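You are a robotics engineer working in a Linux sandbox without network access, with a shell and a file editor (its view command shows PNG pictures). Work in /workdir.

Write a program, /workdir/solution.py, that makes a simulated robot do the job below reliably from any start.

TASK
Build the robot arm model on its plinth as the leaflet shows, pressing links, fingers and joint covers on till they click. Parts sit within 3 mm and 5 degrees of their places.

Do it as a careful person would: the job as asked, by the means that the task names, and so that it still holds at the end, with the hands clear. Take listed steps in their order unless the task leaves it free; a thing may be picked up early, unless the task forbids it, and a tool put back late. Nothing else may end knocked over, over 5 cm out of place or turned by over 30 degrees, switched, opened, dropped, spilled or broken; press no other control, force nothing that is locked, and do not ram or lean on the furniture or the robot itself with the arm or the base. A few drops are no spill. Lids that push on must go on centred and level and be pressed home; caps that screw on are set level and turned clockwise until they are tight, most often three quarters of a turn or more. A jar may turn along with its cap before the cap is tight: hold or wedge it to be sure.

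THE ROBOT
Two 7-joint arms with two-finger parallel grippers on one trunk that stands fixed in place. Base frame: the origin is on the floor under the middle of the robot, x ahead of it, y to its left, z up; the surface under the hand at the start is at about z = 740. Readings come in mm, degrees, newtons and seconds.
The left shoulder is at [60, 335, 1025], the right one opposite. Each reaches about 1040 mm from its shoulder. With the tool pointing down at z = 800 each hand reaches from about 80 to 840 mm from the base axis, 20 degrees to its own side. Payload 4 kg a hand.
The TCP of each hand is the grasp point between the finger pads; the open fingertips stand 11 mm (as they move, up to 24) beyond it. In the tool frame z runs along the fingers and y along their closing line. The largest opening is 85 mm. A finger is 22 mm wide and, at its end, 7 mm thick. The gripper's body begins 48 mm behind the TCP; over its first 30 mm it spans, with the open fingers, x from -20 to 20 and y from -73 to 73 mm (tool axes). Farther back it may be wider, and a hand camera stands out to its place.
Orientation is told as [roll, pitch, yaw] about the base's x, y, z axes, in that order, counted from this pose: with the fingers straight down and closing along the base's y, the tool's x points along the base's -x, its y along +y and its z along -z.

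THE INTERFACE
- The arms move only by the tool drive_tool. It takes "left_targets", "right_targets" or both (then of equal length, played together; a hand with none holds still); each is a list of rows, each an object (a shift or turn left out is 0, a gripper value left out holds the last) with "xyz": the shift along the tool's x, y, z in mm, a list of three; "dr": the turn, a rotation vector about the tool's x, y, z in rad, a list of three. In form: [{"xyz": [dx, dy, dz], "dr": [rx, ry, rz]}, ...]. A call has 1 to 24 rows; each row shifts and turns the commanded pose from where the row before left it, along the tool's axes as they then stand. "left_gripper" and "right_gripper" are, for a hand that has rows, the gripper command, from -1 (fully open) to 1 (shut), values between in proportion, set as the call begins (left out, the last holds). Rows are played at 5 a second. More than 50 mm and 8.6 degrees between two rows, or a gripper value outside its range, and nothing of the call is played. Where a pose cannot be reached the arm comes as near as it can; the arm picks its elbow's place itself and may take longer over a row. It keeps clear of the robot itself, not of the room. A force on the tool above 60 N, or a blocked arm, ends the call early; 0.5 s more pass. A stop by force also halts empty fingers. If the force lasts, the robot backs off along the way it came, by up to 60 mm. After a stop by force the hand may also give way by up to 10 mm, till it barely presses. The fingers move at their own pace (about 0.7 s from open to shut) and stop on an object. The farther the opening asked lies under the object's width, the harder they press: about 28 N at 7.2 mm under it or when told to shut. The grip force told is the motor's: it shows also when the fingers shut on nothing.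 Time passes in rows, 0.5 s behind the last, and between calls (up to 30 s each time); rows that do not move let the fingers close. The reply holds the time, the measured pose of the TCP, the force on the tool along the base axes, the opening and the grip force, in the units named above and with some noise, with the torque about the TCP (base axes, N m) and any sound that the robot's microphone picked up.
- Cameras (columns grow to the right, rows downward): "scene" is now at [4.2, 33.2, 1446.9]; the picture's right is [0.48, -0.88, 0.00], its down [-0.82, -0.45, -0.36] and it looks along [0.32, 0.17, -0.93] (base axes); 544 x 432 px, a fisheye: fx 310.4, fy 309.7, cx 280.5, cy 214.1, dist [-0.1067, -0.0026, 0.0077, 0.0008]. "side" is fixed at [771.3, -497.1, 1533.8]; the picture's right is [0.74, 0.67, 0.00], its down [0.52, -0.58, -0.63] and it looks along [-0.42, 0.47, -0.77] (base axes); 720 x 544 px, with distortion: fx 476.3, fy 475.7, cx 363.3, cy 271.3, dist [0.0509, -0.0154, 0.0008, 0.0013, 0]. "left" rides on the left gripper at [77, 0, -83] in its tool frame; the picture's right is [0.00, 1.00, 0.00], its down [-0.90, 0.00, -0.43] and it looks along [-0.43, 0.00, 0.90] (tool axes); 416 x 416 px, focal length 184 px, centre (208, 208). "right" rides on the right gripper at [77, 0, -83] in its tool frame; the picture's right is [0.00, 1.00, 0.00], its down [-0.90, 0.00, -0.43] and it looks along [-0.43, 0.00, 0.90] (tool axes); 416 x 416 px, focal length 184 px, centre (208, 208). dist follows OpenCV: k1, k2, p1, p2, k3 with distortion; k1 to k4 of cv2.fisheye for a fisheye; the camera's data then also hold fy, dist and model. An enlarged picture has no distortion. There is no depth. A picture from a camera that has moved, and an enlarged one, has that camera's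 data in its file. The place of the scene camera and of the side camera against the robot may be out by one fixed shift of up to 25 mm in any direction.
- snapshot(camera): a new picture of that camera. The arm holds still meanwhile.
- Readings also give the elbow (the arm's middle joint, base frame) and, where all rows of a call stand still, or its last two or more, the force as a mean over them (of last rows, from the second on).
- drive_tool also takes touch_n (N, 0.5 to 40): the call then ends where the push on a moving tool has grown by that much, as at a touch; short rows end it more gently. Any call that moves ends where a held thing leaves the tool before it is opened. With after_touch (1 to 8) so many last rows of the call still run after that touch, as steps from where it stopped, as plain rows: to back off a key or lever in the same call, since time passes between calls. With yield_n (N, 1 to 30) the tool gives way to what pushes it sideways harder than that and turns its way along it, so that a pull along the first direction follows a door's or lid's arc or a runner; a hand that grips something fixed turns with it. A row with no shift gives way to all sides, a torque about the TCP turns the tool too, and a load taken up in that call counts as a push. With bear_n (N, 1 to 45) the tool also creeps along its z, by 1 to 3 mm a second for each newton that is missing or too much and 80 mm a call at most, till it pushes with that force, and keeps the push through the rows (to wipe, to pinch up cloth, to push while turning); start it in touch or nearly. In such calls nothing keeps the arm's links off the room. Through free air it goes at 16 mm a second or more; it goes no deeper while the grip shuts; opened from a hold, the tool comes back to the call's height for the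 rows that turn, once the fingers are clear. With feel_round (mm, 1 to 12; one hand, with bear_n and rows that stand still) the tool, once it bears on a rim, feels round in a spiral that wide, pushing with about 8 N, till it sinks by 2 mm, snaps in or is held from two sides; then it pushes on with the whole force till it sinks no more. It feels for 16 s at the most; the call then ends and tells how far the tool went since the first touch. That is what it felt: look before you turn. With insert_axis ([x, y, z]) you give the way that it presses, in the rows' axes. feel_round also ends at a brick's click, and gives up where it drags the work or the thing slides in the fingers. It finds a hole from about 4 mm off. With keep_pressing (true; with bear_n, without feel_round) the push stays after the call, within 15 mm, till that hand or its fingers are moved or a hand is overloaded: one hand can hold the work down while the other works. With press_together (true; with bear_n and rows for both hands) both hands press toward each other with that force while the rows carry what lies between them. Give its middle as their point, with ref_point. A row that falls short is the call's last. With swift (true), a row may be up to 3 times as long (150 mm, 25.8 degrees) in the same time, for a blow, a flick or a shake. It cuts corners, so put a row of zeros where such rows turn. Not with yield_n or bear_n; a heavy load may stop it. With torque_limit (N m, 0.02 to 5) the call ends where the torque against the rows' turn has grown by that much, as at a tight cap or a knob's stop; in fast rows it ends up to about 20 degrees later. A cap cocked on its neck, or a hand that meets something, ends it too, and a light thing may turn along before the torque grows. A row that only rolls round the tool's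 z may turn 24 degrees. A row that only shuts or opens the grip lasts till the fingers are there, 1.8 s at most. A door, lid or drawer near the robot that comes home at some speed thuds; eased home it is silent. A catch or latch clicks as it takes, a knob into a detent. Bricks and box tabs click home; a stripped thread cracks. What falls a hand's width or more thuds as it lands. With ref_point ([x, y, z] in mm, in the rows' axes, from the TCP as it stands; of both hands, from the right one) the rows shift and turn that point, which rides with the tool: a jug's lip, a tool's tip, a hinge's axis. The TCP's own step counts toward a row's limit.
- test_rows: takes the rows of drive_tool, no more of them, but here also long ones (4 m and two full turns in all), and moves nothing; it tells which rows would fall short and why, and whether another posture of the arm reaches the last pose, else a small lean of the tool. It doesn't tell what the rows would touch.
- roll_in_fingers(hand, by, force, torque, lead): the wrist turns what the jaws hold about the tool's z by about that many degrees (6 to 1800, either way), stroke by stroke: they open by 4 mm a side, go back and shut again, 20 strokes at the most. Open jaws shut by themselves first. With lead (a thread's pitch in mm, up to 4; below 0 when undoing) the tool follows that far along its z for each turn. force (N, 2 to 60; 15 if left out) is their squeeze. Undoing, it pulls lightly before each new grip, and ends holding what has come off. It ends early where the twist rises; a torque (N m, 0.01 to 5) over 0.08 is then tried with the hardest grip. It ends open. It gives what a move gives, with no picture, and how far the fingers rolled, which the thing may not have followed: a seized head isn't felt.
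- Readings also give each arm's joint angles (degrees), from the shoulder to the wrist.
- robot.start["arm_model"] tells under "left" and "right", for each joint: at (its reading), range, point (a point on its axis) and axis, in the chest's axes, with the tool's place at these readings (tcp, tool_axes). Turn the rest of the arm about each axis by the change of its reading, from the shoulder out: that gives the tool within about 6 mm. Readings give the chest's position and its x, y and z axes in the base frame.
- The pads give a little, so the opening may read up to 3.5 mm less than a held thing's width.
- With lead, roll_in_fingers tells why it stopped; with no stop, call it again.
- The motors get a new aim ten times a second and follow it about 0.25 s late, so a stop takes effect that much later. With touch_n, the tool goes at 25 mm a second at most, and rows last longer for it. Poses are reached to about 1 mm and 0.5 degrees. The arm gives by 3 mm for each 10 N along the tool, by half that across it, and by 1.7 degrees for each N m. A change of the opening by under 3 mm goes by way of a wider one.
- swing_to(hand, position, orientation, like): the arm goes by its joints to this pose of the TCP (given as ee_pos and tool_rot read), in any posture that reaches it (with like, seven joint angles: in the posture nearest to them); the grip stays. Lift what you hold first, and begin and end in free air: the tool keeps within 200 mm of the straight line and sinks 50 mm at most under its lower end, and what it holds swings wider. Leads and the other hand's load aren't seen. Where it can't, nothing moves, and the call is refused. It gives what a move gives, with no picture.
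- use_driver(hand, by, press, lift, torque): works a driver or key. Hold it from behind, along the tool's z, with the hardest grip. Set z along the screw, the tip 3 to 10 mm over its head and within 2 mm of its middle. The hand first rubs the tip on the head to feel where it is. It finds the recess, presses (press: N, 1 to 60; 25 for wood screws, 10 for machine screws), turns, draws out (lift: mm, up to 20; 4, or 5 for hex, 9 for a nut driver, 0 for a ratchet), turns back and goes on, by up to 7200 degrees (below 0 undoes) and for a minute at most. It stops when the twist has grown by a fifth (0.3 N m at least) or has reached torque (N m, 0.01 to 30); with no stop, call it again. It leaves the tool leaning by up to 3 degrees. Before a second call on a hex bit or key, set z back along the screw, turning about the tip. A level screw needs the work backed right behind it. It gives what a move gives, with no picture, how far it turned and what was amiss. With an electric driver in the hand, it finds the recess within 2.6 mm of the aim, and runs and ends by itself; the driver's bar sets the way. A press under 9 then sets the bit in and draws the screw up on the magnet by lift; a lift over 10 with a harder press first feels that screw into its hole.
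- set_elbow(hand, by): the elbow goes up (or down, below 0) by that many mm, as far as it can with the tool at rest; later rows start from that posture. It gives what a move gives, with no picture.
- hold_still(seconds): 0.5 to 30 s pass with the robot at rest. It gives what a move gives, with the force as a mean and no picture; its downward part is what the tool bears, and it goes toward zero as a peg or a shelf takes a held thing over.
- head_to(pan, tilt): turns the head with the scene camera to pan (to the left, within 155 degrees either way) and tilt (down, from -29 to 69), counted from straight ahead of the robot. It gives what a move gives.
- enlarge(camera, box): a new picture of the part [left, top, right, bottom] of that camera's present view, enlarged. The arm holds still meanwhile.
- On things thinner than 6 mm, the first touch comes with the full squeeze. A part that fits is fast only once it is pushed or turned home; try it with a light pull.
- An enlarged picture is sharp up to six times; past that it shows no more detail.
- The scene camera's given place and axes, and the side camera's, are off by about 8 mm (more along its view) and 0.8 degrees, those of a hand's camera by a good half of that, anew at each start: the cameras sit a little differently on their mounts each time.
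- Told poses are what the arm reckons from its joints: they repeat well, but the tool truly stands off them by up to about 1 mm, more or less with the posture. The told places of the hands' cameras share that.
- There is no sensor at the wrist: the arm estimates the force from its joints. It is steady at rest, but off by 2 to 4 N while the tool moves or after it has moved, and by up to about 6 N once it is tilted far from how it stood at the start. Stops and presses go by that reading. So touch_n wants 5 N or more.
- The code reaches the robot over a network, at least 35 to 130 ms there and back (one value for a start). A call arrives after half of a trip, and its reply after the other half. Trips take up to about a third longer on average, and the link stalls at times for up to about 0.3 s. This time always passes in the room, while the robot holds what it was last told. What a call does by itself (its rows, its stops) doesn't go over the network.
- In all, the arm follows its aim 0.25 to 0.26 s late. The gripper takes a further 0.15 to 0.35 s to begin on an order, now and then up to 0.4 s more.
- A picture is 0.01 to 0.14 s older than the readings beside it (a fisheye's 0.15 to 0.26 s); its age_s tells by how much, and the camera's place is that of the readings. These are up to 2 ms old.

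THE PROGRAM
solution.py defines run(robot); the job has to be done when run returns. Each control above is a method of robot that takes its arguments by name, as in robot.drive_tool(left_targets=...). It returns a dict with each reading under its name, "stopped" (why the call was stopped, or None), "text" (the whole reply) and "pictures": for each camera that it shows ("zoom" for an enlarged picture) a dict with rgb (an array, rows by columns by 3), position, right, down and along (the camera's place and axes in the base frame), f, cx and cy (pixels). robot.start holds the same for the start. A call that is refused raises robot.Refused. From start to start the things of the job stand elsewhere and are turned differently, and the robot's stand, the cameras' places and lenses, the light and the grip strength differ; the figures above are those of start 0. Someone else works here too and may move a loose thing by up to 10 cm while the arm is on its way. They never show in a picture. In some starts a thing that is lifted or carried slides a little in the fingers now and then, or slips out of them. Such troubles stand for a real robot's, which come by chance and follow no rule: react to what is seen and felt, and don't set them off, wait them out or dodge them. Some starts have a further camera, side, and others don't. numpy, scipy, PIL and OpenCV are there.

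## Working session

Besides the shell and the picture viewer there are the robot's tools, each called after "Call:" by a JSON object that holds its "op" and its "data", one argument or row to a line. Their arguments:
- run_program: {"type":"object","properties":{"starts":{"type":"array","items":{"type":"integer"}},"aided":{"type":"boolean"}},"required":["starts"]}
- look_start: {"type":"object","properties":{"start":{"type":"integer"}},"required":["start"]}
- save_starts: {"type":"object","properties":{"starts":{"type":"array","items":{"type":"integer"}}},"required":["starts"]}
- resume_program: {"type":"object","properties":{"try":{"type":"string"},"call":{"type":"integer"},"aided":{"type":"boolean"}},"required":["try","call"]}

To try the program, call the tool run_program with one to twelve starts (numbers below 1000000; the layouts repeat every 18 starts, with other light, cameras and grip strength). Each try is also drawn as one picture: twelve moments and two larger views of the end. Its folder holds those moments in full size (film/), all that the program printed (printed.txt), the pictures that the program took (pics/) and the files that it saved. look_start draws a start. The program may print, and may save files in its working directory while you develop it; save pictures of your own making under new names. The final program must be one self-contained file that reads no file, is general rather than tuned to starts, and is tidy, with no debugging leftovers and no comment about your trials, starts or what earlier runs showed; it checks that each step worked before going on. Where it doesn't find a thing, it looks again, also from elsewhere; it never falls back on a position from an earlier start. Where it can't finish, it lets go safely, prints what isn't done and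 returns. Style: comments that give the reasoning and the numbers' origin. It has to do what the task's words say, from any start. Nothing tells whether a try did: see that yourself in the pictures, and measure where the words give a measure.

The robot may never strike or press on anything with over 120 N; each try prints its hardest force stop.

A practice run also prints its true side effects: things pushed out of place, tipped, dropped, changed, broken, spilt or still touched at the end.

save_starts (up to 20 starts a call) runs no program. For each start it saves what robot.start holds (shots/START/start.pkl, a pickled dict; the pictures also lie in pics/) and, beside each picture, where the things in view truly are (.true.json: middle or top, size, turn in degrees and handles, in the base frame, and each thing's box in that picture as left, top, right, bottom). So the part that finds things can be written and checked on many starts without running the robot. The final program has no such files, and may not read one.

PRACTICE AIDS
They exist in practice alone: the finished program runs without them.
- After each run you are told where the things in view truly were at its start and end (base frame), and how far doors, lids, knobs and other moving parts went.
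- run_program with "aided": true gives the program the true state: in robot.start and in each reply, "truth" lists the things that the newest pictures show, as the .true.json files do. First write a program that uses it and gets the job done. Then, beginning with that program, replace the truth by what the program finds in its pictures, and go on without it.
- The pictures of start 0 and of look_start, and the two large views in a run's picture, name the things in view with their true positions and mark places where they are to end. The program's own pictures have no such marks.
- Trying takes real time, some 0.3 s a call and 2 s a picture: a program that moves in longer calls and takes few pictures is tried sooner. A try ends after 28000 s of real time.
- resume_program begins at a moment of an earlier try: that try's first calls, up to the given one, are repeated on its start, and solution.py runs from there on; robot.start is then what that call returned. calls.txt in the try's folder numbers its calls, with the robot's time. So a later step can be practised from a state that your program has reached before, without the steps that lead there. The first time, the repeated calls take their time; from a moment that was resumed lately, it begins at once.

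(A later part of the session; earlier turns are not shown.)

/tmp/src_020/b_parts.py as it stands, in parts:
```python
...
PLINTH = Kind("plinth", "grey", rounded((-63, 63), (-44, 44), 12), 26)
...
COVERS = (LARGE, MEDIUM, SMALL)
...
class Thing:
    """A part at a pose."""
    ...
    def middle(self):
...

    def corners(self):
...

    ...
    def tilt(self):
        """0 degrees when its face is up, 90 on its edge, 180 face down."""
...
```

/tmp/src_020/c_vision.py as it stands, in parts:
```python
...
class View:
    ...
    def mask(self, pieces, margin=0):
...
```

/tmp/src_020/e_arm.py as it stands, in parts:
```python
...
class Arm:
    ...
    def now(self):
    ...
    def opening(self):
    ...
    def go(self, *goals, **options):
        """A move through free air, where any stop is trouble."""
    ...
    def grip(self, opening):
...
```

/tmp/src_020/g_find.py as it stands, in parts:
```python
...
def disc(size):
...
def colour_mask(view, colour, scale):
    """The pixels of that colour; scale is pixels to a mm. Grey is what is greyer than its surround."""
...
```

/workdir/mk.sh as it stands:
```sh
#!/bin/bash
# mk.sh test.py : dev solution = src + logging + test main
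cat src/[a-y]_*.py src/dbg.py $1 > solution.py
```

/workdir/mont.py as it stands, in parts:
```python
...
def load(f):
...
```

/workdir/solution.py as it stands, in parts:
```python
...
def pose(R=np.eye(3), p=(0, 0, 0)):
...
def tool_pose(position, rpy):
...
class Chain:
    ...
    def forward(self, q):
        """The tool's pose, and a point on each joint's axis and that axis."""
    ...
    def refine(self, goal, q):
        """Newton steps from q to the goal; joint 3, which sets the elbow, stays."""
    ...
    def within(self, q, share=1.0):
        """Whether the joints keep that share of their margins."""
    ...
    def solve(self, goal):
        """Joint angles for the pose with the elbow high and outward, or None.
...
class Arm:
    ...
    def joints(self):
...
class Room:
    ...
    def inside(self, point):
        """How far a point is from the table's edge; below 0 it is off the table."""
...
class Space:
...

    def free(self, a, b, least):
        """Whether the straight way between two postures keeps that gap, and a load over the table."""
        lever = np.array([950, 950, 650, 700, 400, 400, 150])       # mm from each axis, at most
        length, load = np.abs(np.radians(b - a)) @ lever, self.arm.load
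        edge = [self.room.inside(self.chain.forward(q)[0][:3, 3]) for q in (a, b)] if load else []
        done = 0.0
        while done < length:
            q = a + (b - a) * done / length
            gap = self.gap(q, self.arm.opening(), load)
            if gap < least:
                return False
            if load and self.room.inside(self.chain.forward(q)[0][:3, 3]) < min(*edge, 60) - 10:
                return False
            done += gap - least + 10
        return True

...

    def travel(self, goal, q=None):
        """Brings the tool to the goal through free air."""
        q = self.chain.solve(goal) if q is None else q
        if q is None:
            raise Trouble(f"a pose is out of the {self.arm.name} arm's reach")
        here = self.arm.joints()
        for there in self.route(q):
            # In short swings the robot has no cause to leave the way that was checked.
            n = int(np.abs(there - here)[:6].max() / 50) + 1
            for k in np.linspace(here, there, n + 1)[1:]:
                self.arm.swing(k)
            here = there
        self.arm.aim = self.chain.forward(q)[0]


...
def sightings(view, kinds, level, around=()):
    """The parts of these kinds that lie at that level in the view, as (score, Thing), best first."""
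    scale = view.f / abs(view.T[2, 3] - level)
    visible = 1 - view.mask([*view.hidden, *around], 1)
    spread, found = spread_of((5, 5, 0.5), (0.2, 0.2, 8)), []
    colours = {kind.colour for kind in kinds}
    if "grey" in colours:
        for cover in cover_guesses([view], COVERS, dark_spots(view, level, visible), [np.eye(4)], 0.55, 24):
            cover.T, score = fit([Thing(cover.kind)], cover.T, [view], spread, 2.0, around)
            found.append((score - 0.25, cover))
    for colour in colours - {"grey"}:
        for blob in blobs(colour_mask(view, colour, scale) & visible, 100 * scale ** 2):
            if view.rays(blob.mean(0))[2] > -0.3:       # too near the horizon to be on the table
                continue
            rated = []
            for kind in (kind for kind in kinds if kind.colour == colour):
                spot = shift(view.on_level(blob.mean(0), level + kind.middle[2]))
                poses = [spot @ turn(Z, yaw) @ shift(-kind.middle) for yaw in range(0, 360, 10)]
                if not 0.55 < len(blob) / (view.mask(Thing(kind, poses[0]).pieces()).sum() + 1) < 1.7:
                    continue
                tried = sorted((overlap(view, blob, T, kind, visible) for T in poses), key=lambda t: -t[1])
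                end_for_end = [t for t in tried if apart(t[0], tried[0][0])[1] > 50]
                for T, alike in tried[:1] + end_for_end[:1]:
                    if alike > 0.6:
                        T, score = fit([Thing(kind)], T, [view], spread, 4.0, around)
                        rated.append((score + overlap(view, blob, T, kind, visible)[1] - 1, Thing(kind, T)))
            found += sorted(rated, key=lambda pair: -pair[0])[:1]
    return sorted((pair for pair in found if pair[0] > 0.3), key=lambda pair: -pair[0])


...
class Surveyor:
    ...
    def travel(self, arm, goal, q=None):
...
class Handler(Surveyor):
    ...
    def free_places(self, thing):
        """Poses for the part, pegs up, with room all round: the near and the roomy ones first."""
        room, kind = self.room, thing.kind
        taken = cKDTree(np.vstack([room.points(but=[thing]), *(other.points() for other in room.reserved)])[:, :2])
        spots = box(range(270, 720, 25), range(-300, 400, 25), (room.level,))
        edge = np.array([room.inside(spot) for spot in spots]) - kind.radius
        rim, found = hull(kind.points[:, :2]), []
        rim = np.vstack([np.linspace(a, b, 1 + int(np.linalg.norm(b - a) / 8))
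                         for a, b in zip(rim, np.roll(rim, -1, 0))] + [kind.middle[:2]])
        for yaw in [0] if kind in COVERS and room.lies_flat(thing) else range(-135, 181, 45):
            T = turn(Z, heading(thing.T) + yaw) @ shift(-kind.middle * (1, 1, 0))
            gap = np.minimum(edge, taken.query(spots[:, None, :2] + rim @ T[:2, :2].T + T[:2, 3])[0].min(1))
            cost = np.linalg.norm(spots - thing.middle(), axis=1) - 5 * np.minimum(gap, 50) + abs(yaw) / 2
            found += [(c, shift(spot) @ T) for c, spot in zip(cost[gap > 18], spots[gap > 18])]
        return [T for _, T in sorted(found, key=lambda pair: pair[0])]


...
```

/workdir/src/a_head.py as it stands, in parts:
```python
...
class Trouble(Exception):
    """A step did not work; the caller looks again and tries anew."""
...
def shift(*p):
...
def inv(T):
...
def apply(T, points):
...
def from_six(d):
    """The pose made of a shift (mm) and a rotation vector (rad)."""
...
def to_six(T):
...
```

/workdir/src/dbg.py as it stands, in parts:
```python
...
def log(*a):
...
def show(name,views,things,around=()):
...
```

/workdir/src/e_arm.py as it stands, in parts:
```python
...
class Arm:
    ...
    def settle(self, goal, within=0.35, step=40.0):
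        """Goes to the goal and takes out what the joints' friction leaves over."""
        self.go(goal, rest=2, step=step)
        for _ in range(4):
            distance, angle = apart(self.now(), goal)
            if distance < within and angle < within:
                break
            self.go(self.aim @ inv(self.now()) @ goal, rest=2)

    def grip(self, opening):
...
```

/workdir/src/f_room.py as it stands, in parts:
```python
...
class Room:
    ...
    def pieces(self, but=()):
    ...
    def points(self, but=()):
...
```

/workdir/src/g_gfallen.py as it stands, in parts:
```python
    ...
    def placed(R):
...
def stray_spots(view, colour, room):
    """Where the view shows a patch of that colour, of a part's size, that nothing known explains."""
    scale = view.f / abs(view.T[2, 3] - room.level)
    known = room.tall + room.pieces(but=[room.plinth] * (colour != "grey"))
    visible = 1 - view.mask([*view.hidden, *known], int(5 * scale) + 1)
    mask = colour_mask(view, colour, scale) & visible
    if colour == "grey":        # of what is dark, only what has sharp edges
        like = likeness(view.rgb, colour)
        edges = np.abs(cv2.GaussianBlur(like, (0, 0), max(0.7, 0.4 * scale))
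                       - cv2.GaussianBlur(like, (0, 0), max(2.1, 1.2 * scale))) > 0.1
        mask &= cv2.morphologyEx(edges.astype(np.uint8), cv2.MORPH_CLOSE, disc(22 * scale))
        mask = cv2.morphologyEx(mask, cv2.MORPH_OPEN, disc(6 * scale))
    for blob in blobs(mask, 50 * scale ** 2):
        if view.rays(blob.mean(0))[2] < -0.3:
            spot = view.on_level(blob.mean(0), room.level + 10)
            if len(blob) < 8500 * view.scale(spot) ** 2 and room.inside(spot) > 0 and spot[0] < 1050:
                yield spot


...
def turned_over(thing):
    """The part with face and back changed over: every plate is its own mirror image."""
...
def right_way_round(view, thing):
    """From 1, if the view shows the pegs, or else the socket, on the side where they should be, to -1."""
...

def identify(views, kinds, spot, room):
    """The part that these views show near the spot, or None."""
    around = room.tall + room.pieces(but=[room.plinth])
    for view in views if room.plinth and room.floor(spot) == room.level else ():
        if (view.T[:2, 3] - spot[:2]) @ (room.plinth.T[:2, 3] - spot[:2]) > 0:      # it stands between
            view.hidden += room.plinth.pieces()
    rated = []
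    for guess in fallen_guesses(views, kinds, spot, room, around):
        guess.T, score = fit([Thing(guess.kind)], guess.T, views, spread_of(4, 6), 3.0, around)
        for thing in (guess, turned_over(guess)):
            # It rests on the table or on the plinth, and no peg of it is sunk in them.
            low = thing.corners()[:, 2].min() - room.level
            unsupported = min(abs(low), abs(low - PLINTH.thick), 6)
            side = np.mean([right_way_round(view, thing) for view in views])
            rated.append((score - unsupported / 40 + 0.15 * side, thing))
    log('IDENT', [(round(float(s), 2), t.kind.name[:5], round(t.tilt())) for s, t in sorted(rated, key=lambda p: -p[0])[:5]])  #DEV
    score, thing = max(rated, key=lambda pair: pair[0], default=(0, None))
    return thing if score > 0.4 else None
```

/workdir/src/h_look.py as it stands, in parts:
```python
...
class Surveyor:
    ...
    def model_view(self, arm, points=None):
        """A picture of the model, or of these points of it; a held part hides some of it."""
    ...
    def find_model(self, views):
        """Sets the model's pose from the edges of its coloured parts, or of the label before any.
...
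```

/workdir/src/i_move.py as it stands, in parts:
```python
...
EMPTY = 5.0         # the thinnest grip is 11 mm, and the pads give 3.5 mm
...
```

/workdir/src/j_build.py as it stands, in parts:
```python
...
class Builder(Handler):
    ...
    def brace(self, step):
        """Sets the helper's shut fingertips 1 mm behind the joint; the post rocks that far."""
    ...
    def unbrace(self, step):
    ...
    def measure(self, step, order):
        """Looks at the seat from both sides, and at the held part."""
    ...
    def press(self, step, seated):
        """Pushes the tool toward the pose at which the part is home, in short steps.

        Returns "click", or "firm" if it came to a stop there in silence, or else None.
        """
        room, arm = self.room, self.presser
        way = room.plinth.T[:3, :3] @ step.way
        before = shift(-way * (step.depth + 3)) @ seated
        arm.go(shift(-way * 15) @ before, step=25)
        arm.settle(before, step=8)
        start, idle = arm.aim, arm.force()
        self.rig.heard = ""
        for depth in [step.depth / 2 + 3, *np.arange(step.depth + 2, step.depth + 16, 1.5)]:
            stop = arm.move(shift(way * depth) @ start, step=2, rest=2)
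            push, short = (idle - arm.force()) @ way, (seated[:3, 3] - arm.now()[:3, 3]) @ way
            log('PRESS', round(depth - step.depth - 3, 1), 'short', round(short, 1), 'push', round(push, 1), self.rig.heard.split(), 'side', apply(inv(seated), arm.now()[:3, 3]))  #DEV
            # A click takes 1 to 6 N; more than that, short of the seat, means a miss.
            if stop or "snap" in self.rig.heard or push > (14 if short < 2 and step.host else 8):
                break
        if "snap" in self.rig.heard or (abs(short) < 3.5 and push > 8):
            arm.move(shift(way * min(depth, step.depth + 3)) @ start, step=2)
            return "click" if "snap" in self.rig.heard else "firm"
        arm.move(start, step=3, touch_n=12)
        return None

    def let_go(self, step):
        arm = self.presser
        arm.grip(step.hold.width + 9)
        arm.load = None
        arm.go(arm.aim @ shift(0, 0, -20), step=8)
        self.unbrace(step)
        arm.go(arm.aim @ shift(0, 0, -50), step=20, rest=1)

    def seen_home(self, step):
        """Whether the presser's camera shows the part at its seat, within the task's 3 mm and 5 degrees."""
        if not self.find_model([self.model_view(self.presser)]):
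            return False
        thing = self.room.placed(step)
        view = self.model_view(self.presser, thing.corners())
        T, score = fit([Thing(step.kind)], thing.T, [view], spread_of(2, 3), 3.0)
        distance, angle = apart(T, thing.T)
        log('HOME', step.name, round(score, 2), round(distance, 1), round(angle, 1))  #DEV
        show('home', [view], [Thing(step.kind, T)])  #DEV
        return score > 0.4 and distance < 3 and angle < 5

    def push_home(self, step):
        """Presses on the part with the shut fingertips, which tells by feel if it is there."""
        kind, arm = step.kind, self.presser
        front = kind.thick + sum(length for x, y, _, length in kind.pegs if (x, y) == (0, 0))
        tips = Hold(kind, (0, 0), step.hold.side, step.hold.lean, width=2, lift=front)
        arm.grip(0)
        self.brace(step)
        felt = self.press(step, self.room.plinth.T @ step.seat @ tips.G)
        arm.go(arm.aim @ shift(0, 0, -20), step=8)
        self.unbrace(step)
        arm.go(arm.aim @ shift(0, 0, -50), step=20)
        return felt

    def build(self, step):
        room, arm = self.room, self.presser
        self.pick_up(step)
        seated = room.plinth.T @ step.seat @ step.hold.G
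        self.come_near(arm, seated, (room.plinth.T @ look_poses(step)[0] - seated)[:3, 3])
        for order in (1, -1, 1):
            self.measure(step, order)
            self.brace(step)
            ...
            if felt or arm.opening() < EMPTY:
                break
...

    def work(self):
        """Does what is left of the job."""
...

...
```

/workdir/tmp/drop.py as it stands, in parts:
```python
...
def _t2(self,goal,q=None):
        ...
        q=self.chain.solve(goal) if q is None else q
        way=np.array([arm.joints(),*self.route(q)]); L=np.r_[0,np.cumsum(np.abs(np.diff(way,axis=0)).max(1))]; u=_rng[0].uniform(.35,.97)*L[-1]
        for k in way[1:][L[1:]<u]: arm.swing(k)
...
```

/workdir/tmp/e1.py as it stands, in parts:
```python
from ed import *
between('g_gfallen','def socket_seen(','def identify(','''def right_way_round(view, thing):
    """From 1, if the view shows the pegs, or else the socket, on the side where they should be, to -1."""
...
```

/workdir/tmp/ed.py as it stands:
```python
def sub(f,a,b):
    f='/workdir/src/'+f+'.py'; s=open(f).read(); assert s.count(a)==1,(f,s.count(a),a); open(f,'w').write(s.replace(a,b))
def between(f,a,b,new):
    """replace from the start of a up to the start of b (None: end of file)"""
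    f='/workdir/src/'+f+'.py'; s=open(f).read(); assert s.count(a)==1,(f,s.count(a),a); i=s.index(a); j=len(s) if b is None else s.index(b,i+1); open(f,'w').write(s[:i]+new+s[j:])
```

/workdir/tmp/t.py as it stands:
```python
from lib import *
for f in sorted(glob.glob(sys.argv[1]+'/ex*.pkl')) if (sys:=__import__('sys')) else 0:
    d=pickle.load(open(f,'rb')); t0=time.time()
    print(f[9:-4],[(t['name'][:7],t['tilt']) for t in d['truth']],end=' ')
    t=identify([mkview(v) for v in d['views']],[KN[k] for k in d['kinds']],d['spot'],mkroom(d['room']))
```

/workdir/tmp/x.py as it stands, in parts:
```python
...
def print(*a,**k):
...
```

```bash
cd /workdir; for r in 017_start6 018_start0 018_start8 021_start3 018_start7; do echo $r; grep -v '^   #' runs/$r/log.txt | awk '/^STEP upper/{f=1} /^STEP fore/{f=0} f' | grep "^LOAD\|^MODEL\|^PRESS" | sed 's/  */ /g' | cut -c1-140 | tail -22; done
```

```text
017_start6
LOAD upper arm 0.92 [-0.89 -0.66 -0.29] [-0.03 0.16 0. ] TRUTH d [ 0.6 -0.2 -1.4] yaw 180.0 tilt 90
LOAD upper arm 0.92 [0.21 0.28 0.07] [-0.07 -0. -0.02] TRUTH d [ 0.1 -0.8 -1.2] yaw 180.0 tilt 90
MODEL 2 0.91 [520.64 8.84 739.03] [-0.32 0.16] 179.81 TRUTH d [ 0.4 -1. -1.1] yaw 180.0 tilt 90
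PRESS -5.5 short 6.9 push 3.0 [] side [-0.63 0.48 6.89]
PRESS -1.0 short 5.1 push 8.1 [] side [-0.8 1.42 5.09]
LOAD upper arm 0.89 [-0.16 0.28 -0.3 ] [-0.05 0.1 -0.04] TRUTH d [ 0.2 -1. -0.9] yaw 180.0 tilt 89
LOAD upper arm 0.87 [-0.07 -0.5 0.33] [-0.02 -0.05 0.12] TRUTH d [ 0.4 -0.9 -1.2] yaw 180.0 tilt 89
MODEL 2 0.9 [520.27 8.85 738.79] [-0.06 0.02] 179.41 TRUTH d [ 0. -0.9 -1.3] yaw 180.0 tilt 90
PRESS -5.5 short 5.7 push 0.8 [] side [ 0.28 -0.31 5.65]
PRESS -1.0 short 1.8 push 1.4 [] side [0.14 0.38 1.75]
PRESS 0.5 short 0.4 push 1.7 [] side [-0.07 0.18 0.36]
PRESS 2.0 short -1.0 push 3.1 [] side [-0.18 0.58 -1.04]
PRESS 3.5 short -1.5 push 5.1 ['snap'] side [-0.41 0.49 -1.52]
MODEL 1 0.87 [520.53 7.75 738.7 ] [ 2.17 -0.03] 179.71 TRUTH d [ 0.1 -0.8 -1.3] yaw 180.0 tilt 92
018_start0
LOAD upper arm 0.91 [-1.05 -0.29 0.37] [0.07 0.03 0.18] TRUTH d [ 0. -0.1 -1.2] yaw 180.0 tilt 90
LOAD upper arm 0.96 [-0.11 0.77 -0.01] [-0.06 -0.16 -0.1 ] TRUTH d [-0.2 0.1 -0.8] yaw 180.0 tilt 90
MODEL 2 0.99 [519.33 -9.64 738.96] [0.19 0.11] 179.91 TRUTH d [ 0.2 0. -1. ] yaw -180.0 tilt 90
PRESS -5.5 short 8.4 push 3.4 [] side [-1.05 -0.78 8.4 ]
PRESS -1.0 short 7.0 push 9.5 [] side [-1.5 -0.72 7.01]
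LOAD upper arm 0.75 [-5.8 -0.55 1.7 ] [ 0.08 -0.91 0.34] TRUTH d [-0.1 0.8 -0.5] yaw 180.0 tilt 89
LOAD upper arm 0.82 [ 0.01 -0.17 -0.24] [ 0.14 -0.06 0.06] TRUTH d [-0.2 0.5 -0.8] yaw 180.0 tilt 89
MODEL 2 0.99 [519.26 -9.72 739.12] [-0.19 0.07] 179.89 TRUTH d [ 0.1 0.6 -1. ] yaw 180.0 tilt 90
PRESS -5.5 short 7.7 push 4.3 [] side [-0.99 -0.07 7.76]
PRESS -1.0 short 6.2 push 11.4 [] side [-0.85 0.55 6.27]
LOAD upper arm 0.81 [0.24 0.35 0.08] [ 0.07 0. -0.04] TRUTH d [-0.7 0.1 -0.8] yaw 179.0 tilt 89
LOAD upper arm 0.77 [ 0.03 0.38 -0.2 ] [ 0.01 0.11 -0.05] TRUTH d [-0.6 0.2 -0.3] yaw 180.0 tilt 89
MODEL 2 0.96 [519.03 -9.86 739.06] [-0.11 0.12] 179.94 TRUTH d [-0.1 0.5 -1. ] yaw -180.0 tilt 90
PRESS -5.5 short 5.0 push 1.8 [] side [0.18 0.3 4.92]
PRESS -1.0 short 1.0 push 2.3 [] side [0.08 0.29 0.93]
PRESS 0.5 short 0.2 push 3.8 [] side [-0.13 0.69 0.13]
PRESS 2.0 short -0.6 push 5.0 ['snap'] side [-0.44 1. -0.63]
MODEL 1 0.78 [519.58 -10.27 738.66] [1.75 0.01] 179.61 TRUTH d [ 0.1 0.2 -0.3] yaw -180.0 tilt 92
018_start8
LOAD upper arm 0.98 [-0.52 -0.05 -0.42] [-0.03 0.13 0.2 ] TRUTH d [ 0.2 0. -0.6] yaw 180.0 tilt 90
LOAD upper arm 0.85 [ 0.15 -0.16 0.52] [-0.11 0.03 0.06] TRUTH d [-0. -0.4 -0.8] yaw 180.0 tilt 90
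MODEL 2 0.88 [520.44 9.5 739.45] [-0.22 -0.05] 179.58 TRUTH d [-0.7 -0.3 -0.7] yaw 180.0 tilt 90
PRESS -5.5 short 7.2 push 3.1 [] side [-0.68 0.16 7.17]
PRESS -1.0 short 5.5 push 8.8 [] side [-0.75 0.88 5.47]
LOAD upper arm 0.85 [ 0.19 0.28 -0.35] [ 0.01 0.11 -0.08] TRUTH d [-0.2 -0.2 -0.6] yaw 180.0 tilt 90
LOAD upper arm 1.0 [-0.64 -0.29 0.33] [-0. -0.07 0.11] TRUTH d [-0.2 0.4 -1. ] yaw 180.0 tilt 90
MODEL 2 0.89 [520.57 9.16 739.33] [-0.28 -0.06] 179.47 TRUTH d [-0.6 0.2 -0.8] yaw 180.0 tilt 90
PRESS -5.5 short 6.4 push 0.7 [] side [-0.25 -0.05 6.36]
PRESS -1.0 short 0.9 push 0.7 [] side [0.05 0.37 0.87]
PRESS 0.5 short 0.4 push 1.3 [] side [-0.1 0.46 0.37]
PRESS 2.0 short -0.8 push 3.6 [] side [-0.31 0.37 -0.83]
PRESS 3.5 short -0.9 push 4.9 ['snap'] side [-0.26 0.08 -0.89]
MODEL 1 0.8 [520.78 8.41 738.99] [2.22 0.3 ] 179.33 TRUTH d [-0.3 0.8 -0.8] yaw 180.0 tilt 92
021_start3
LOAD upper arm 0.94 [-1.03 -0.67 0.43] [-0.06 0.25 -0.25] TRUTH d [-0.1 -0.9 -0.4] yaw 180.0 tilt 90
LOAD upper arm 0.88 [ 0.39 0.31 -0.27] [-0.12 -0.04 -0.04] TRUTH d [-0.3 -0. -0.5] yaw 180.0 tilt 90
MODEL 2 0.87 [501.97 -30.74 739.4 ] [0.12 0.04] 179.64 TRUTH d [-0.2 -0.2 -0.6] yaw 180.0 tilt 90
PRESS -5.5 short 7.3 push 2.9 [] side [-1.23 -0.27 -7.23]
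PRESS -1.0 short 5.6 push 8.9 [] side [-0.33 -0.1 -5.71]
LOAD upper arm 0.76 [-0.26 -0.08 0.06] [-0.06 0.02 -0.03] TRUTH d [ 0.2 0.2 -0.7] yaw 179.0 tilt 90
LOAD upper arm 0.95 [ 0.13 -0.36 -0.01] [-0.04 0.05 0.19] TRUTH d [ 0.7 -0.1 -0.8] yaw 179.0 tilt 90
MODEL 2 0.87 [502.28 -30.82 739.51] [ 0.12 -0.03] 179.65 TRUTH d [ 0.2 -0.3 -0.5] yaw 180.0 tilt 90
PRESS -5.5 short 5.4 push 0.1 [] side [-1.67 0.36 -5.19]
PRESS -1.0 short 0.8 push 1.4 [] side [ 0.09 0.56 -0.9 ]
PRESS 0.5 short -0.5 push 3.3 [] side [0.5 0.37 0.34]
PRESS 2.0 short -0.8 push 4.2 [] side [0.7 0.31 0.59]
PRESS 3.5 short -1.2 push 6.6 ['snap'] side [0.91 0.03 0.95]
MODEL 1 0.76 [502. -31.36 739.14] [ 2.14 -0.09] 179.79 TRUTH d [ 0.7 0.1 -0.9] yaw 180.0 tilt 92
018_start7
LOAD upper arm 1.0 [-0.61 -0.28 -0.68] [-0.02 0.13 -0.3 ] TRUTH d [-0.2 0.4 -0.5] yaw -179.0 tilt 90
LOAD upper arm 0.89 [ 0.2 -0.27 -0.17] [-0.14 -0.14 -0.02] TRUTH d [-0.4 0.8 -1.1] yaw -179.0 tilt 90
MODEL 2 0.88 [519.46 -49.72 739.14] [-0.17 -0.06] -179.83 TRUTH d [-0.4 0.7 -1. ] yaw -180.0 tilt 90
PRESS -5.5 short 6.0 push -0.6 [] side [0.03 0.07 5.99]
PRESS -1.0 short 2.0 push 1.7 [] side [-0.15 -0.12 1.99]
PRESS 0.5 short 1.0 push 1.3 [] side [0.51 0.49 0.99]
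PRESS 2.0 short -0.2 push 3.3 [] side [ 0.21 0.77 -0.21]
PRESS 3.5 short -0.3 push 4.8 ['snap'] side [ 0.02 0.5 -0.29]
MODEL 1 0.72 [519.5 -50.46 738.48] [2.05 0.06] -179.64 TRUTH d [-0.1 1.1 -1.5] yaw -179.0 tilt 92
```

```bash
cd /workdir; for f in runs/0{17,18}*/log.txt; do grep -v '^   #' $f | awk '/^STEP/{s=$2} /^PRESS/{if(!p){sub(/.*side/,""); printf "%s%s ", substr(s,1,2), $0}; p=1; next} {p=0} END{print ""}' | sed 's/  */ /g; s/\[ /[/g'; done; grep -A22 "^MODEL 2 0.99 \[519.33" runs/018_start0/log.txt | cut -c1-170
```

```text
sh [0.09 9.72 0.02] up [-0.43 0.54 7.17] fo [0.01 -0.19 4.98] gr [-0.07 0.19 4.73] in [-0.23 -0.02 5.04] ou [0.3 0.06 3.97] sm [-0.05 -0.37 3.78] me [0.04 0.15 3.45] la [0.05 -0.44 3.18] 

sh [-0.62 9.72 -0.05] up [-0.1 0.76 7.49] fo [0.52 0.19 5.11] gr [-0.2 -0.13 5.58] in [0.18 -0.21 4.07] ou [-0.16 0.38 5.37] sm [-0.26 -0.41 3.9 ] me [0.17 -0.3 3.37] la [0.22 0.39 2.93] 
sh [-0.15 9.02 -0.01] up [-0.63 0.48 6.89] up [0.28 -0.31 5.65] fo [0.19 -0.04 5.03] gr [0.14 0.08 5.07] in [-0.4 0.39 4.2 ] ou [0.26 0.34 4.1 ] sm [-0.34 -0.42 3.83] me [-0.09 0.23 3.82] la [-0.27 0.04 3.6 ] 
sh [-0.26 10.03 0.06] up [-1.05 -0.78 8.4 ] up [-0.99 -0.07 7.76] up [0.18 0.3 4.92] fo [-0.37 0.03 5.31] gr [-0.15 0.52 4.07] in [-0.18 0.25 4.9 ] ou [-0.12 0.22 3.77] sm [-0.14 0.33 3.69] me [0.31 -0.56 3.82] la [-0.42 0.1 4.18] 
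sh [-0.49 10.05 -0.29] up [-0.26 -0.3 6.06] fo [-0.15 -0.02 6.48] gr [-0.53 0.47 4.35] in [0.42 0.13 4.32] ou [0.29 -0.12 3.81] sm [0.31 -0.09 3.69] me [0.5 -0.18 3.96] la [-0.43 -0.13 4.2 ] 
sh [0.15 9.6 -0.17] up [-0.18 0.75 7.12] fo [0.57 0.17 4.94] gr [-0.18 0.37 4.45] in [-0.07 0.02 3.56] 
sh [-0.29 9.53 -0.06] up [0.38 0.31 5.79] fo [0.46 -0.1 4.68] gr [-0.4 -0.2 4.4] in [-0.33 0.42 4.28] 
sh [0.21 9.49 -0.34] up [-0.21 0.08 5.32] fo [-0.02 -0.14 6.38] gr [-0.27 -0.17 4.77] in [0.27 -0.23 4.81] ou [0.11 -0.14 3.79] sm [0. -0.28 3.61] me [-0.34 0.26 3.93] la [0.07 -0.4 3.89] 
sh [-0.21 9.69 -0.12] up [0.03 0.07 5.99] fo [0.71 0.53 4.89] gr [-0.08 -0.04 4.37] in [0.69 -0.01 3.89] ou [0.22 -0.23 4.55] sm [0.03 0.23 3.74] me [0.17 -0.26 3.48] la [-0.16 0.04 4.21] 
sh [0.06 10.26 -0.25] up [-0.68 0.16 7.17] up [-0.25 -0.05 6.36] fo [-0.56 -0.12 5.78] gr [0.28 0.07 4.64] in [-0.17 0.1 5.5 ] ou [-0.15 0.34 3.81] sm [0.4 -0.57 3.5 ] me [0.37 -0.57 3.43] la [-0.49 0.24 3.2 ] 
sh [0.39 9.83 -0.4 ] up [0.37 -0.24 5.13] fo [-0.22 -0.09 6.96] gr [-0.35 -0.15 4.74] in [0.14 0.3 5. ] ou [0.12 -0.21 4.74] sm [-0.3 0.09 3.89] me [0.02 -0.55 4.26] la [-0.5 0.2 3.94] 
MODEL 2 0.99 [519.33  -9.64 738.96] [0.19 0.11] 179.91 TRUTH d [ 0.2  0.  -1. ] yaw -180.0 tilt 90
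   #205 382.0 drive r 1 {'right_gripper': 1.0} [410.0, -465.0, 1059.8] [-0.1, 0.0, -90.1] F [1.6, 0.9, 0.1] w 0.0 22.1 q [-56, 14, -44, 92, 10, 78, 101]  
   #206 384.3 swing r 0  [511.0, -274.4, 930.5] [9.8, 41.5, -73.7] F [-1.3, -1.8, -0.8] w 0.0 21.9 q [-46, 44, -45, 94, -14, 60, 118]  
   #207 386.5 swing r 0  [537.1, -101.7, 815.1] [-0.1, 69.9, -90.0] F [-1.0, -3.2, -2.0] w 0.0 22.2 q [-35, 76, -47, 96, -36, 41, 134]  
   #208 388.1 drive r 5  [536.6, -76.6, 815.3] [0.1, 69.8, -89.8] F [-0.2, -2.3, -1.9] w 0.0 22.7 q [-33, 76, -48, 97, -37, 38, 134]  
   #209 389.6 drive r 4  [537.1, -73.0, 815.4] [0.1, 69.8, -89.8] F [-1.5, -1.3, -2.1] w 0.0 22.0 q [-33, 76, -48, 97, -37, 37, 134]  
   #210 390.8 drive l 3  [539.9, 30.1, 823.6] [55.6, 64.7, 142.9] F [3.4, 0.9, 0.1] w 48.0 27.6 q [-24, 77, -42, 90, -46, 49, 119]  
   #211 392.3 drive l 4  [540.2, 14.9, 823.5] [55.6, 64.6, 142.8] F [1.5, 1.1, -1.0] w 48.0 27.8 q [-23, 78, -43, 89, -47, 47, 119]  
   #212 393.5 drive l 3  [539.8, 15.1, 824.2] [56.5, 64.9, 143.7] F [2.1, 1.0, -0.9] w 48.0 27.5 q [-23, 78, -43, 89, -47, 48, 119]  
   #213 394.8 drive l 3  [540.8, 13.8, 823.0] [54.8, 65.0, 142.2] F [3.6, 1.8, 0.6] w 48.0 27.7 q [-23, 78, -43, 89, -47, 47, 120]  
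   #214 396.0 drive l 3  [539.8, 14.8, 824.0] [56.5, 64.9, 143.6] F [4.1, 1.3, -0.8] w 48.0 27.5 q [-23, 78, -43, 89, -47, 48, 119]  
   #215 397.2 drive l 3  [539.8, 14.8, 824.0] [55.5, 64.6, 142.8] F [3.9, 1.1, -1.7] w 48.0 27.6 q [-23, 78, -43, 89, -47, 47, 119]  
   #216 399.3 drive l 7  [541.3, 9.0, 823.1] [55.5, 64.5, 142.8] F [0.9, 4.5, 0.9] w 48.0 27.9 q [-22, 78, -43, 89, -47, 47, 119]  
PRESS -5.5 short 8.4 push 3.4 [] side [-1.05 -0.78  8.4 ]
   #217 400.9 drive l 5  [541.7, 7.6, 823.2] [55.3, 64.5, 142.7] F [0.9, 10.6, 1.9] w 48.0 27.7 q [-22, 78, -43, 89, -47, 47, 119]  
PRESS -1.0 short 7.0 push 9.5 [] side [-1.5  -0.72  7.01]
   #218 402.6 drive l 5 {'touch_n': 12} [540.5, 14.9, 824.1] [55.6, 64.6, 142.8] F [3.6, -0.6, -2.0] w 48.0 28.1 q [-23, 78, -43, 89, -46, 48, 119]  
   #219 403.9 drive r 3  [536.9, -97.5, 815.4] [0.1, 69.8, -89.9] F [-1.6, -2.2, -0.5] w 0.0 21.6 q [-35, 76, -46, 96, -36, 40, 135]  
   #220 405.5 drive l 5  [610.4, 43.5, 834.2] [56.2, 64.8, 143.3] F [2.8, -0.5, -1.6] w 48.0 27.5 q [-20, 79, -40, 73, -42, 60, 109]  
LOAD upper arm 0.75 [-5.8  -0.55  1.7 ] [ 0.08 -0.91  0.34] TRUTH d [-0.1  0.8 -0.5] yaw 180.0 tilt 89
   #223 407.9 drive l 7  [468.1, 43.0, 833.9] [56.2, 64.7, 143.4] F [4.2, 0.0, -0.6] w 48.0 27.4 q [-31, 76, -45, 104, -48, 41, 127]  
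LOAD upper arm 0.82 [ 0.01 -0.17 -0.24] [ 0.14 -0.06  0.06] TRUTH d [-0.2  0.5 -0.8] yaw 180.0 tilt 89
MODEL 2 0.99 [519.26  -9.72 739.12] [-0.19  0.07] 179.89 TRUTH d [ 0.1  0.6 -1. ] yaw 180.0 tilt 90
```

```bash
cd /workdir; cp -r src /tmp/src_021; cat > tmp/e2.py <<'E'
from ed import *
# --- presence test
between('j_build','    def seen_home(self, step):','    def push_home(','''    def seen_home(self, step):
        """Whether the presser's camera shows the part at its seat: its own colour over its face,
        or for a grey cover, not the colour of the link that it hides."""
        thing = self.room.placed(step)
        view = self.model_view(self.presser, thing.corners())
        plate, scale = step.kind.solid[0], view.scale(thing.middle())
        face = view.mask([apply(thing.T, plate[plate[:, 2] == step.kind.thick])])
        face = cv2.erode(face, disc(4 * scale)) > view.mask(view.hidden, 2)
        if step.kind in COVERS:
            shown = 1 - colour_mask(view, step.host.kind.colour, scale)
        else:
            shown = colour_mask(view, step.kind.colour, scale)
        log('HOME', step.name, round(float(shown[face].mean()), 2))  #DEV
        show('home', [view], [thing])  #DEV
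        return shown[face].sum() > 0.8 * face.sum()

''')
sub('j_build','"""Presses on the part with the shut fingertips, which tells by feel if it is there."""','"""Presses with the shut fingertips on a part that is on its peg but has not clicked."""')
sub('j_build','''        felt = self.press(step, self.room.plinth.T @ step.seat @ tips.G)
        arm.go(arm.aim @ shift(0, 0, -20), step=8)
        self.unbrace(step)
        arm.go(arm.aim @ shift(0, 0, -50), step=20)
        return felt
''','''        felt = self.press(step, self.room.plinth.T @ step.seat @ tips.G)
        self.draw_back(step)
        return felt
''')
between('j_build','    def let_go(self, step):','    def seen_home(','''    def draw_back(self, step):
        arm = self.presser
        arm.go(arm.aim @ shift(0, 0, -20), step=8)
        self.unbrace(step)
        arm.go(arm.aim @ shift(0, 0, -50), step=20, rest=1)

''')
between('j_build','        for order in (1, -1, 1):','    def work(self):','''        for order in (1, -1, 1, -1):
            self.measure(step, order)
            self.brace(step)
            felt = self.press(step, room.plinth.T @ step.seat @ inv(arm.load.T))
            if felt or arm.opening() < EMPTY:
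                break
            self.unbrace(step)
        else:
            raise Trouble(f"the {step.name} does not go home")
        arm.grip(step.hold.width + 9)
        arm.load, room.lost_at = None, arm.now()[:3, 3]
        room.built.append(step)
        self.draw_back(step)
        # A click is word enough if the model cannot be made out.
        found = self.find_model([self.model_view(arm)])
        if not (self.seen_home(step) if found else felt == "click"):
            room.built.remove(step)
            raise Trouble(f"the {step.name} is not in its place")
        if not found:
            raise Trouble("the model is not where it was")
        # The post only stands in its hole; every other part has to click.
        if step.host and felt != "click" and self.push_home(step) != "click":
            print(f"The {step.name} is pressed on, but no click was heard.")

''')
sub('j_build','push > (14 if short < 2 and step.host else 8)','push > (15 if short < 3.5 and step.host else 8)')
sub('j_build','''(abs(short) < 3.5 and push > 8)''','''(short < 3.5 and push > 8)''')
# --- damped settling
sub('e_arm','''            self.go(self.aim @ inv(self.now()) @ goal, rest=2)
''','''            # Joints that stick overshoot a full correction.
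            self.go(self.aim @ from_six(0.6 * to_six(inv(self.now()) @ goal)), rest=2)
''')
# --- phantoms
sub('g_gfallen','''    known = room.tall + room.pieces(but=[room.plinth] * (colour != "grey"))
    visible = 1 - view.mask([*view.hidden, *known], int(5 * scale) + 1)
''','''    known = room.tall + room.pieces(but=[room.plinth])
    if colour == "grey":        # the plinth and the folds of a cloth are as dark as a cover
        known += room.low + room.pieces()
    visible = 1 - view.mask([*view.hidden, *known], int(8 * scale) + 1)
''')
sub('g_gfallen','''def identify(views''','''def sunk_in(points, pieces):
    """Whether any of the points lies more than 2.5 mm deep in one of these convex pieces."""
    faces = (ConvexHull(piece).equations for piece in pieces)
    return any((points @ planes[:, :3].T + planes[:, 3]).max(1).min() < -2.5 for planes in faces)


def identify(views''')
between('g_gfallen','        for thing in (guess, turned_over(guess)):',None,'''        for thing in (guess, turned_over(guess)):
            if sunk_in(thing.points(), room.pieces(but=[room.plinth])):
                continue
            # It rests on the table or on the plinth.
            low = thing.corners()[:, 2].min() - room.level
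            afloat = min(low, low - PLINTH.thick, key=abs)
            if abs(afloat) < 3:
                thing = Thing(thing.kind, shift(0, 0, -afloat) @ thing.T)
            side = np.mean([right_way_round(view, thing) for view in views])
            rated.append((score - min(abs(afloat), 6) / 40 + 0.15 * side, thing))
    log('IDENT', [(round(float(s), 2), t.kind.name[:5], round(t.tilt())) for s, t in sorted(rated, key=lambda p: -p[0])[:5]])  #DEV
    score, thing = max(rated, key=lambda pair: pair[0], default=(0, None))
    return thing if score > 0.55 else None
''')
E
cd tmp; python3 e2.py; cd ..; python3 tmp/t.py 'runs/020*' | cut -c1-150; for f in 021_start14/ex884 021_start16/ex1095 021_start17/ex782 021_start17/ex860 021_start17/ex929 021_start3/ex1249; do mkdir -p /tmp/ph/x$(echo $f | tr / _); cp runs/$f.pkl /tmp/ph/x$(echo $f | tr / _)/; done; python3 tmp/t.py '/tmp/ph/*'; grep -h -B1 "^EXAMINE.* ('" runs/021*/log.txt | grep IDENT | cut -c1-30 | sort | tr '\n' ' '
```

```text
start12/ex135 [('gripper', 90)] IDENT [(0.78, 'finge', 88), (0.78, 'finge', 88), (0.65, 'finge', 92), (0.65, 'finge', 92), (0.44, 'finge', 16)]
start12/ex165 [('gripper', 180)] IDENT [(0.69, 'finge', 179), (0.68, 'finge', 179), (0.68, 'finge', 179), (0.68, 'finge', 179), (0.67, 'finge', 180)]
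start12/ex196 [('small j', 90)] IDENT [(0.76, 'small', 89), (0.74, 'small', 90), (0.64, 'small', 91), (0.62, 'small', 90), (0.3, 'small', 93)]
start12/ex227 [('small j', 0)] IDENT [(0.88, 'small', 1), (0.66, 'small', 179), (0.23, 'small', 28), (0.21, 'small', 155), (0.21, 'small', 32)]
start12/ex270 [('small j', 90)] IDENT [(0.67, 'small', 90), (0.66, 'small', 90), (0.66, 'small', 90), (0.57, 'small', 90), (0.56, 'small', 90)]
start12/ex302 [('small j', 0)] IDENT [(0.74, 'small', 1), (0.74, 'small', 1), (0.52, 'small', 179), (0.5, 'small', 179), (0.16, 'small', 57)]
start12/ex334 [('gripper', 90)] IDENT [(0.82, 'gripp', 90), (0.74, 'gripp', 90), (0.68, 'gripp', 90), (0.6, 'gripp', 90)]
start12/ex371 [('gripper', 175)] IDENT [(0.69, 'gripp', 175), (0.67, 'gripp', 175), (0.44, 'gripp', 5), (0.42, 'gripp', 5)]
start12/ex403 [('gripper', 90)] IDENT [(0.67, 'gripp', 90), (0.57, 'gripp', 90), (0.56, 'gripp', 90), (0.46, 'gripp', 90)]
start12/ex434 [('gripper', 0)] IDENT [(0.81, 'gripp', 0), (0.81, 'gripp', 0), (0.66, 'gripp', 180), (0.65, 'gripp', 180)]
start15/ex138 [('gripper', 90)] IDENT [(0.89, 'finge', 90), (0.88, 'finge', 90), (0.88, 'finge', 90), (0.76, 'finge', 90), (0.75, 'finge', 90)]
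start15/ex163 [('gripper', 180)] IDENT [(1.03, 'finge', 180), (1.03, 'finge', 180), (1.02, 'finge', 180), (0.81, 'finge', 0), (0.81, 'finge', 0)]
start15/ex193 [('large j', 90)] IDENT [(0.81, 'large', 90), (0.8, 'large', 90), (0.7, 'large', 90), (0.69, 'large', 90), (0.29, 'large', 92)]
start15/ex221 [('large j', 180)] IDENT [(0.85, 'large', 179), (0.64, 'large', 1), (0.17, 'large', 148), (0.13, 'large', 151), (0.12, 'large', 148)]
start15/ex250 [('shoulde', 90)] IDENT [(0.88, 'shoul', 90), (0.84, 'shoul', 90), (0.28, 'shoul', 93), (0.25, 'shoul', 87), (0.25, 'shoul', 95)]
start15/ex281 [('shoulde', 0)] IDENT [(0.93, 'shoul', 0), (0.93, 'shoul', 0), (0.8, 'shoul', 180), (0.8, 'shoul', 180), (0.7, 'shoul', 0)]
start15/ex311 [('small j', 180)] IDENT [(0.87, 'small', 179), (0.66, 'small', 1), (0.27, 'small', 144), (0.24, 'small', 58), (0.22, 'small', 106)]
start15/ex338 [('small j', 90)] IDENT [(0.9, 'small', 90), (0.79, 'small', 90), (0.38, 'small', 79), (0.31, 'small', 101), (0.23, 'small', 91)]
start15/ex369 [('small j', 0)] IDENT [(0.87, 'small', 0), (0.68, 'small', 180), (0.39, 'small', 8), (0.23, 'small', 172), (0.23, 'small', 18)]
start15/ex398 [('gripper', 90)] IDENT [(0.85, 'gripp', 90), (0.74, 'gripp', 90), (0.74, 'gripp', 90), (0.63, 'gripp', 90)]
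start15/ex426 [('gripper', 177)] IDENT [(0.92, 'gripp', 177), (0.92, 'gripp', 177), (0.76, 'gripp', 3), (0.76, 'gripp', 3)]
start15/ex459 [('gripper', 0)] IDENT [(0.82, 'gripp', 1), (0.81, 'gripp', 1), (0.68, 'gripp', 179), (0.67, 'gripp', 179)]
start2/ex137 [('gripper', 90)] IDENT [(0.85, 'finge', 90), (0.85, 'finge', 90), (0.85, 'finge', 90), (0.74, 'finge', 90), (0.74, 'finge', 90)]
start2/ex166 [('gripper', 0)] IDENT [(0.8, 'finge', 2), (0.8, 'finge', 1), (0.75, 'finge', 4), (0.75, 'finge', 4), (0.59, 'finge', 178)]
start2/ex194 [('gripper', 180)] IDENT [(0.98, 'finge', 180), (0.98, 'finge', 180), (0.98, 'finge', 179), (0.98, 'finge', 179), (0.76, 'finge', 0)]
start2/ex226 [('large j', 90)] IDENT [(0.82, 'large', 90), (0.82, 'large', 90), (0.81, 'large', 90), (0.7, 'large', 90), (0.7, 'large', 90)]
start2/ex254 [('large j', 180)] IDENT [(0.84, 'large', 180), (0.63, 'large', 0), (0.17, 'large', 153), (0.16, 'large', 148), (0.14, 'large', 150)]
start2/ex279 [('large j', 90)] IDENT [(0.84, 'large', 90), (0.83, 'large', 90), (0.83, 'large', 90), (0.69, 'large', 90), (0.68, 'large', 89)]
start2/ex309 [('large j', 0)] IDENT [(0.8, 'large', 0), (0.8, 'large', 0), (0.8, 'large', 0), (0.8, 'large', 0), (0.6, 'large', 180)]
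start2/ex337 [] IDENT []
021_start14_ex884/ex884 [] IDENT [(0.14, 'small', 66), (0.09, 'small', 63), (0.08, 'small', 104), (0.07, 'small', 89), (0.07, 'small', 76)]
021_start16_ex1095/ex1095 [] IDENT [(0.27, 'small', 77), (0.24, 'small', 79), (0.22, 'small', 103), (0.21, 'small', 101), (0.16, 'small', 77)]
021_start17_ex782/ex782 [] IDENT [(0.42, 'small', 137), (0.41, 'small', 43), (0.39, 'small', 143), (0.37, 'small', 143), (0.37, 'small', 143)]
021_start17_ex860/ex860 [] IDENT [(0.45, 'small', 43), (0.4, 'small', 143), (0.39, 'small', 137), (0.35, 'small', 37), (0.33, 'small', 143)]
021_start17_ex929/ex929 [] IDENT [(0.41, 'small', 143), (0.37, 'small', 37), (0.33, 'small', 143), (0.33, 'small', 37), (0.3, 'small', 126)]
021_start3_ex1249/ex1249 [] IDENT [(0.25, 'small', 54), (0.24, 'small', 54), (0.2, 'small', 78), (0.2, 'small', 102), (0.17, 'small', 57)]
IDENT [(0.4, 'small', 143), (0 IDENT [(0.45, 'small', 91), (0 IDENT [(0.46, 'small', 43), (0 IDENT [(0.47, 'small', 137), ( IDENT [(0.52, 'small', 98), (0 IDENT [(0.59, 'finge', 3), (0. IDENT [(0.66, 'finge', 90), (0 IDENT [(0.69, 'forea', 1), (0. IDENT [(0.69, 'gripp', 90), (0 IDENT [(0.69, 'shoul', 0), (0. IDENT [(0.69, 'shoul', 1), (0. IDENT [(0.7, 'gripp', 177), (0 IDENT [(0.71, 'gripp', 138), ( IDENT [(0.71, 'upper', 0), (0. IDENT [(0.72, 'finge', 1), (0. IDENT [(0.72, 'finge', 92), (0 IDENT [(0.73, 'shoul', 0), (0. IDENT [(0.74, 'forea', 19), (0 IDENT [(0.78, 'finge', 179), ( IDENT [(0.79, 'finge', 1), (0. IDENT [(0.79, 'forea', 90), (0 IDENT [(0.8, 'finge', 90), (0. IDENT [(0.82, 'upper', 10), (0 IDENT [(0.84, 'small', 90), (0 IDENT [(0.85, 'gripp', 0), (0. IDENT [(0.85, 'gripp', 0), (0. IDENT [(0.85, 'small', 90), (0 IDENT [(0.87, 'shoul', 0), (0. IDENT [(0.88, 'forea', 0), (0. IDENT [(0.89, 'small', 178), (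 IDENT [(0.91, 'finge', 1), (0. IDENT [(0.91, 'forea', 19), (0 IDENT [(0.91, 'forea', 90), (0 IDENT [(0.91, 'upper', 1), (0. IDENT [(0.92, 'forea', 0), (0. IDENT [(0.92, 'shoul', 0), (0. IDENT [(0.94, 'finge', 0), (0. IDENT [(0.94, 'finge', 1), (0. IDENT [(0.95, 'small', 1), (0. IDENT [(0.96, 'forea', 18), (0 
```

```bash
cd /workdir; cat > tmp/e3.py <<'E'
from ed import *
sub('g_gfallen','''            if sunk_in(thing.points(), room.pieces(but=[room.plinth])):
''','''            if grey and sunk_in(thing.points(), room.pieces(but=[room.plinth])):
''')
sub('g_gfallen','''    rated = []
    for guess in fallen''','''    rated, grey = [], kinds[0] in COVERS        # dark edges and shadows may pass for a cover
    for guess in fallen''')
sub('g_gfallen','score > 0.55 else None','score > (0.55 if grey else 0.4) else None')
between('f_room','    def free(self, a, b, least):','    def travel(self, goal','''    def over_table(self, q):
        """How far the load is from the table's edge; a part that fell on the floor would be lost."""
        load = self.arm.load
        return self.room.inside(apply(self.chain.forward(q)[0], load.middle())) if load else np.inf

    def free(self, a, b, least, edge):
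        """Whether the straight way between two postures keeps that gap, and a load that far from the edge."""
        lever = np.array([950, 950, 650, 700, 400, 400, 150])       # mm from each axis, at most
        length, done = np.abs(np.radians(b - a)) @ lever, 0.0
        while done < length:
            q = a + (b - a) * done / length
            gap = self.gap(q, self.arm.opening(), self.arm.load)
            if gap < least or self.over_table(q) < edge:
                return False
            done += gap - least + 10
        return True

    def link(self, a, b, limits, bow=0):
        """Postures that lead from a to b, or None: by the joints' straight way, or else by the
        tool's, which may bow so many mm away from the robot."""
        if self.free(a, b, *limits):
            return [b]
        start, end = (self.chain.forward(q)[0][:3, 3] for q in (a, b))
        way = [a]
        for share in (0.25, 0.5, 0.75):
            q = a + (b - a) * share
            place = start + (end - start) * share + 4 * share * (1 - share) * bow * X
            q = self.chain.refine(pose(self.chain.forward(q)[0][:3, :3], place), q)
            if q is None or not self.chain.within(q, 0.5) or not self.free(way[-1], q, *limits):
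                return None
            way.append(q)
        return way[1:] + [b] if self.free(way[-1], b, *limits) else None

    def route(self, end, edge):
        """Postures that lead to the end, or None: direct if that is free, else up and over."""
        start = self.arm.joints()
        limits = (min(18, *(self.gap(q, self.arm.opening(), self.arm.load) - 3 for q in (start, end))),
                  min(edge, self.over_table(start), self.over_table(end)) - 10)

        def ways_out(q):
            T = self.chain.forward(q)[0]
            yield q
            for up, back in ((50, 0), (50, 60), (130, 0), (130, 90), (230, 40)):
                k = self.chain.refine(shift(0, 0, up) @ T @ shift(0, 0, -back), q)
                if k is not None and self.chain.within(k, 0.5) and self.free(q, k, *limits):
                    yield k

        # A load is rather taken round the model than over it.
        for bow in (0, -70, 70, -140, 140, -210, 210) if self.arm.load else (0,):
            if way := self.link(start, end, limits, bow):
                return way
        pairs = sorted(itertools.product(enumerate(ways_out(start)), enumerate(ways_out(end))),
                       key=lambda pair: pair[0][0] + pair[1][0])
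        for (i, a), (j, b) in pairs:
            if way := self.link(a, b, limits):
                return [a] * (i > 0) + way + [end] * (j > 0)
        for x, y in ((420, 150), (420, 300), (420, 0), (560, 200)):
            via = self.chain.solve(tool_pose((x, y * self.chain.side, self.room.level + 320), (0, 0, 180)))
            if via is None:
                continue
            for via[6] in np.linspace(start[6], end[6], 3):
                there = next(([a] * (i > 0) + way for (i, a), (j, _) in pairs
                              if j == 0 and (way := self.link(a, via.copy(), limits))), None)
                on = there and next((way + [end] * (j > 0) for (i, _), (j, b) in pairs
                                     if i == 0 and (way := self.link(via, b, limits))), None)
                if on:
                    return there + on
        return None

''')
sub('f_room','''        here = self.arm.joints()
        for there in self.route(q):
''','''        here, way = self.arm.joints(), self.route(q, 130)
        if self.arm.load:
            way = way or self.route(q, 50)
        if not way:
            raise Trouble(f"no free way for the {self.arm.name} arm")
        if self.arm.load: log('ROUTE', len(way), [(*apply(self.chain.forward(k)[0], self.arm.load.middle()).round().tolist(), round(self.over_table(k))) for k in (here, *way)])  #DEV
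        for there in way:
''')
sub('i_move','''            cost = np.linalg.norm(spots - thing.middle(), axis=1) - 5 * np.minimum(gap, 50) + abs(yaw) / 2
''','''            cost = (np.linalg.norm(spots - thing.middle(), axis=1) + abs(yaw) / 2
                    - 5 * np.minimum(gap, 50) - 2 * np.minimum(edge, 110))
''')
E
cd tmp; python3 e3.py; cd ..; sed -i 's/\*self.route(q)\]/*(self.route(q,130) or self.route(q,50))]/' tmp/drop.py
cat > final.sh <<'E'
#!/bin/bash
# final.sh: the clean solution.py = src without the #DEV lines
cat src/[a-y]_*.py | grep -v '#DEV$' > solution.py
python3 -m py_compile solution.py && wc solution.py
E
chmod +x final.sh; ./mk.sh tmp/x.py; python3 -m py_compile solution.py && echo ok
```

```text
ok
```

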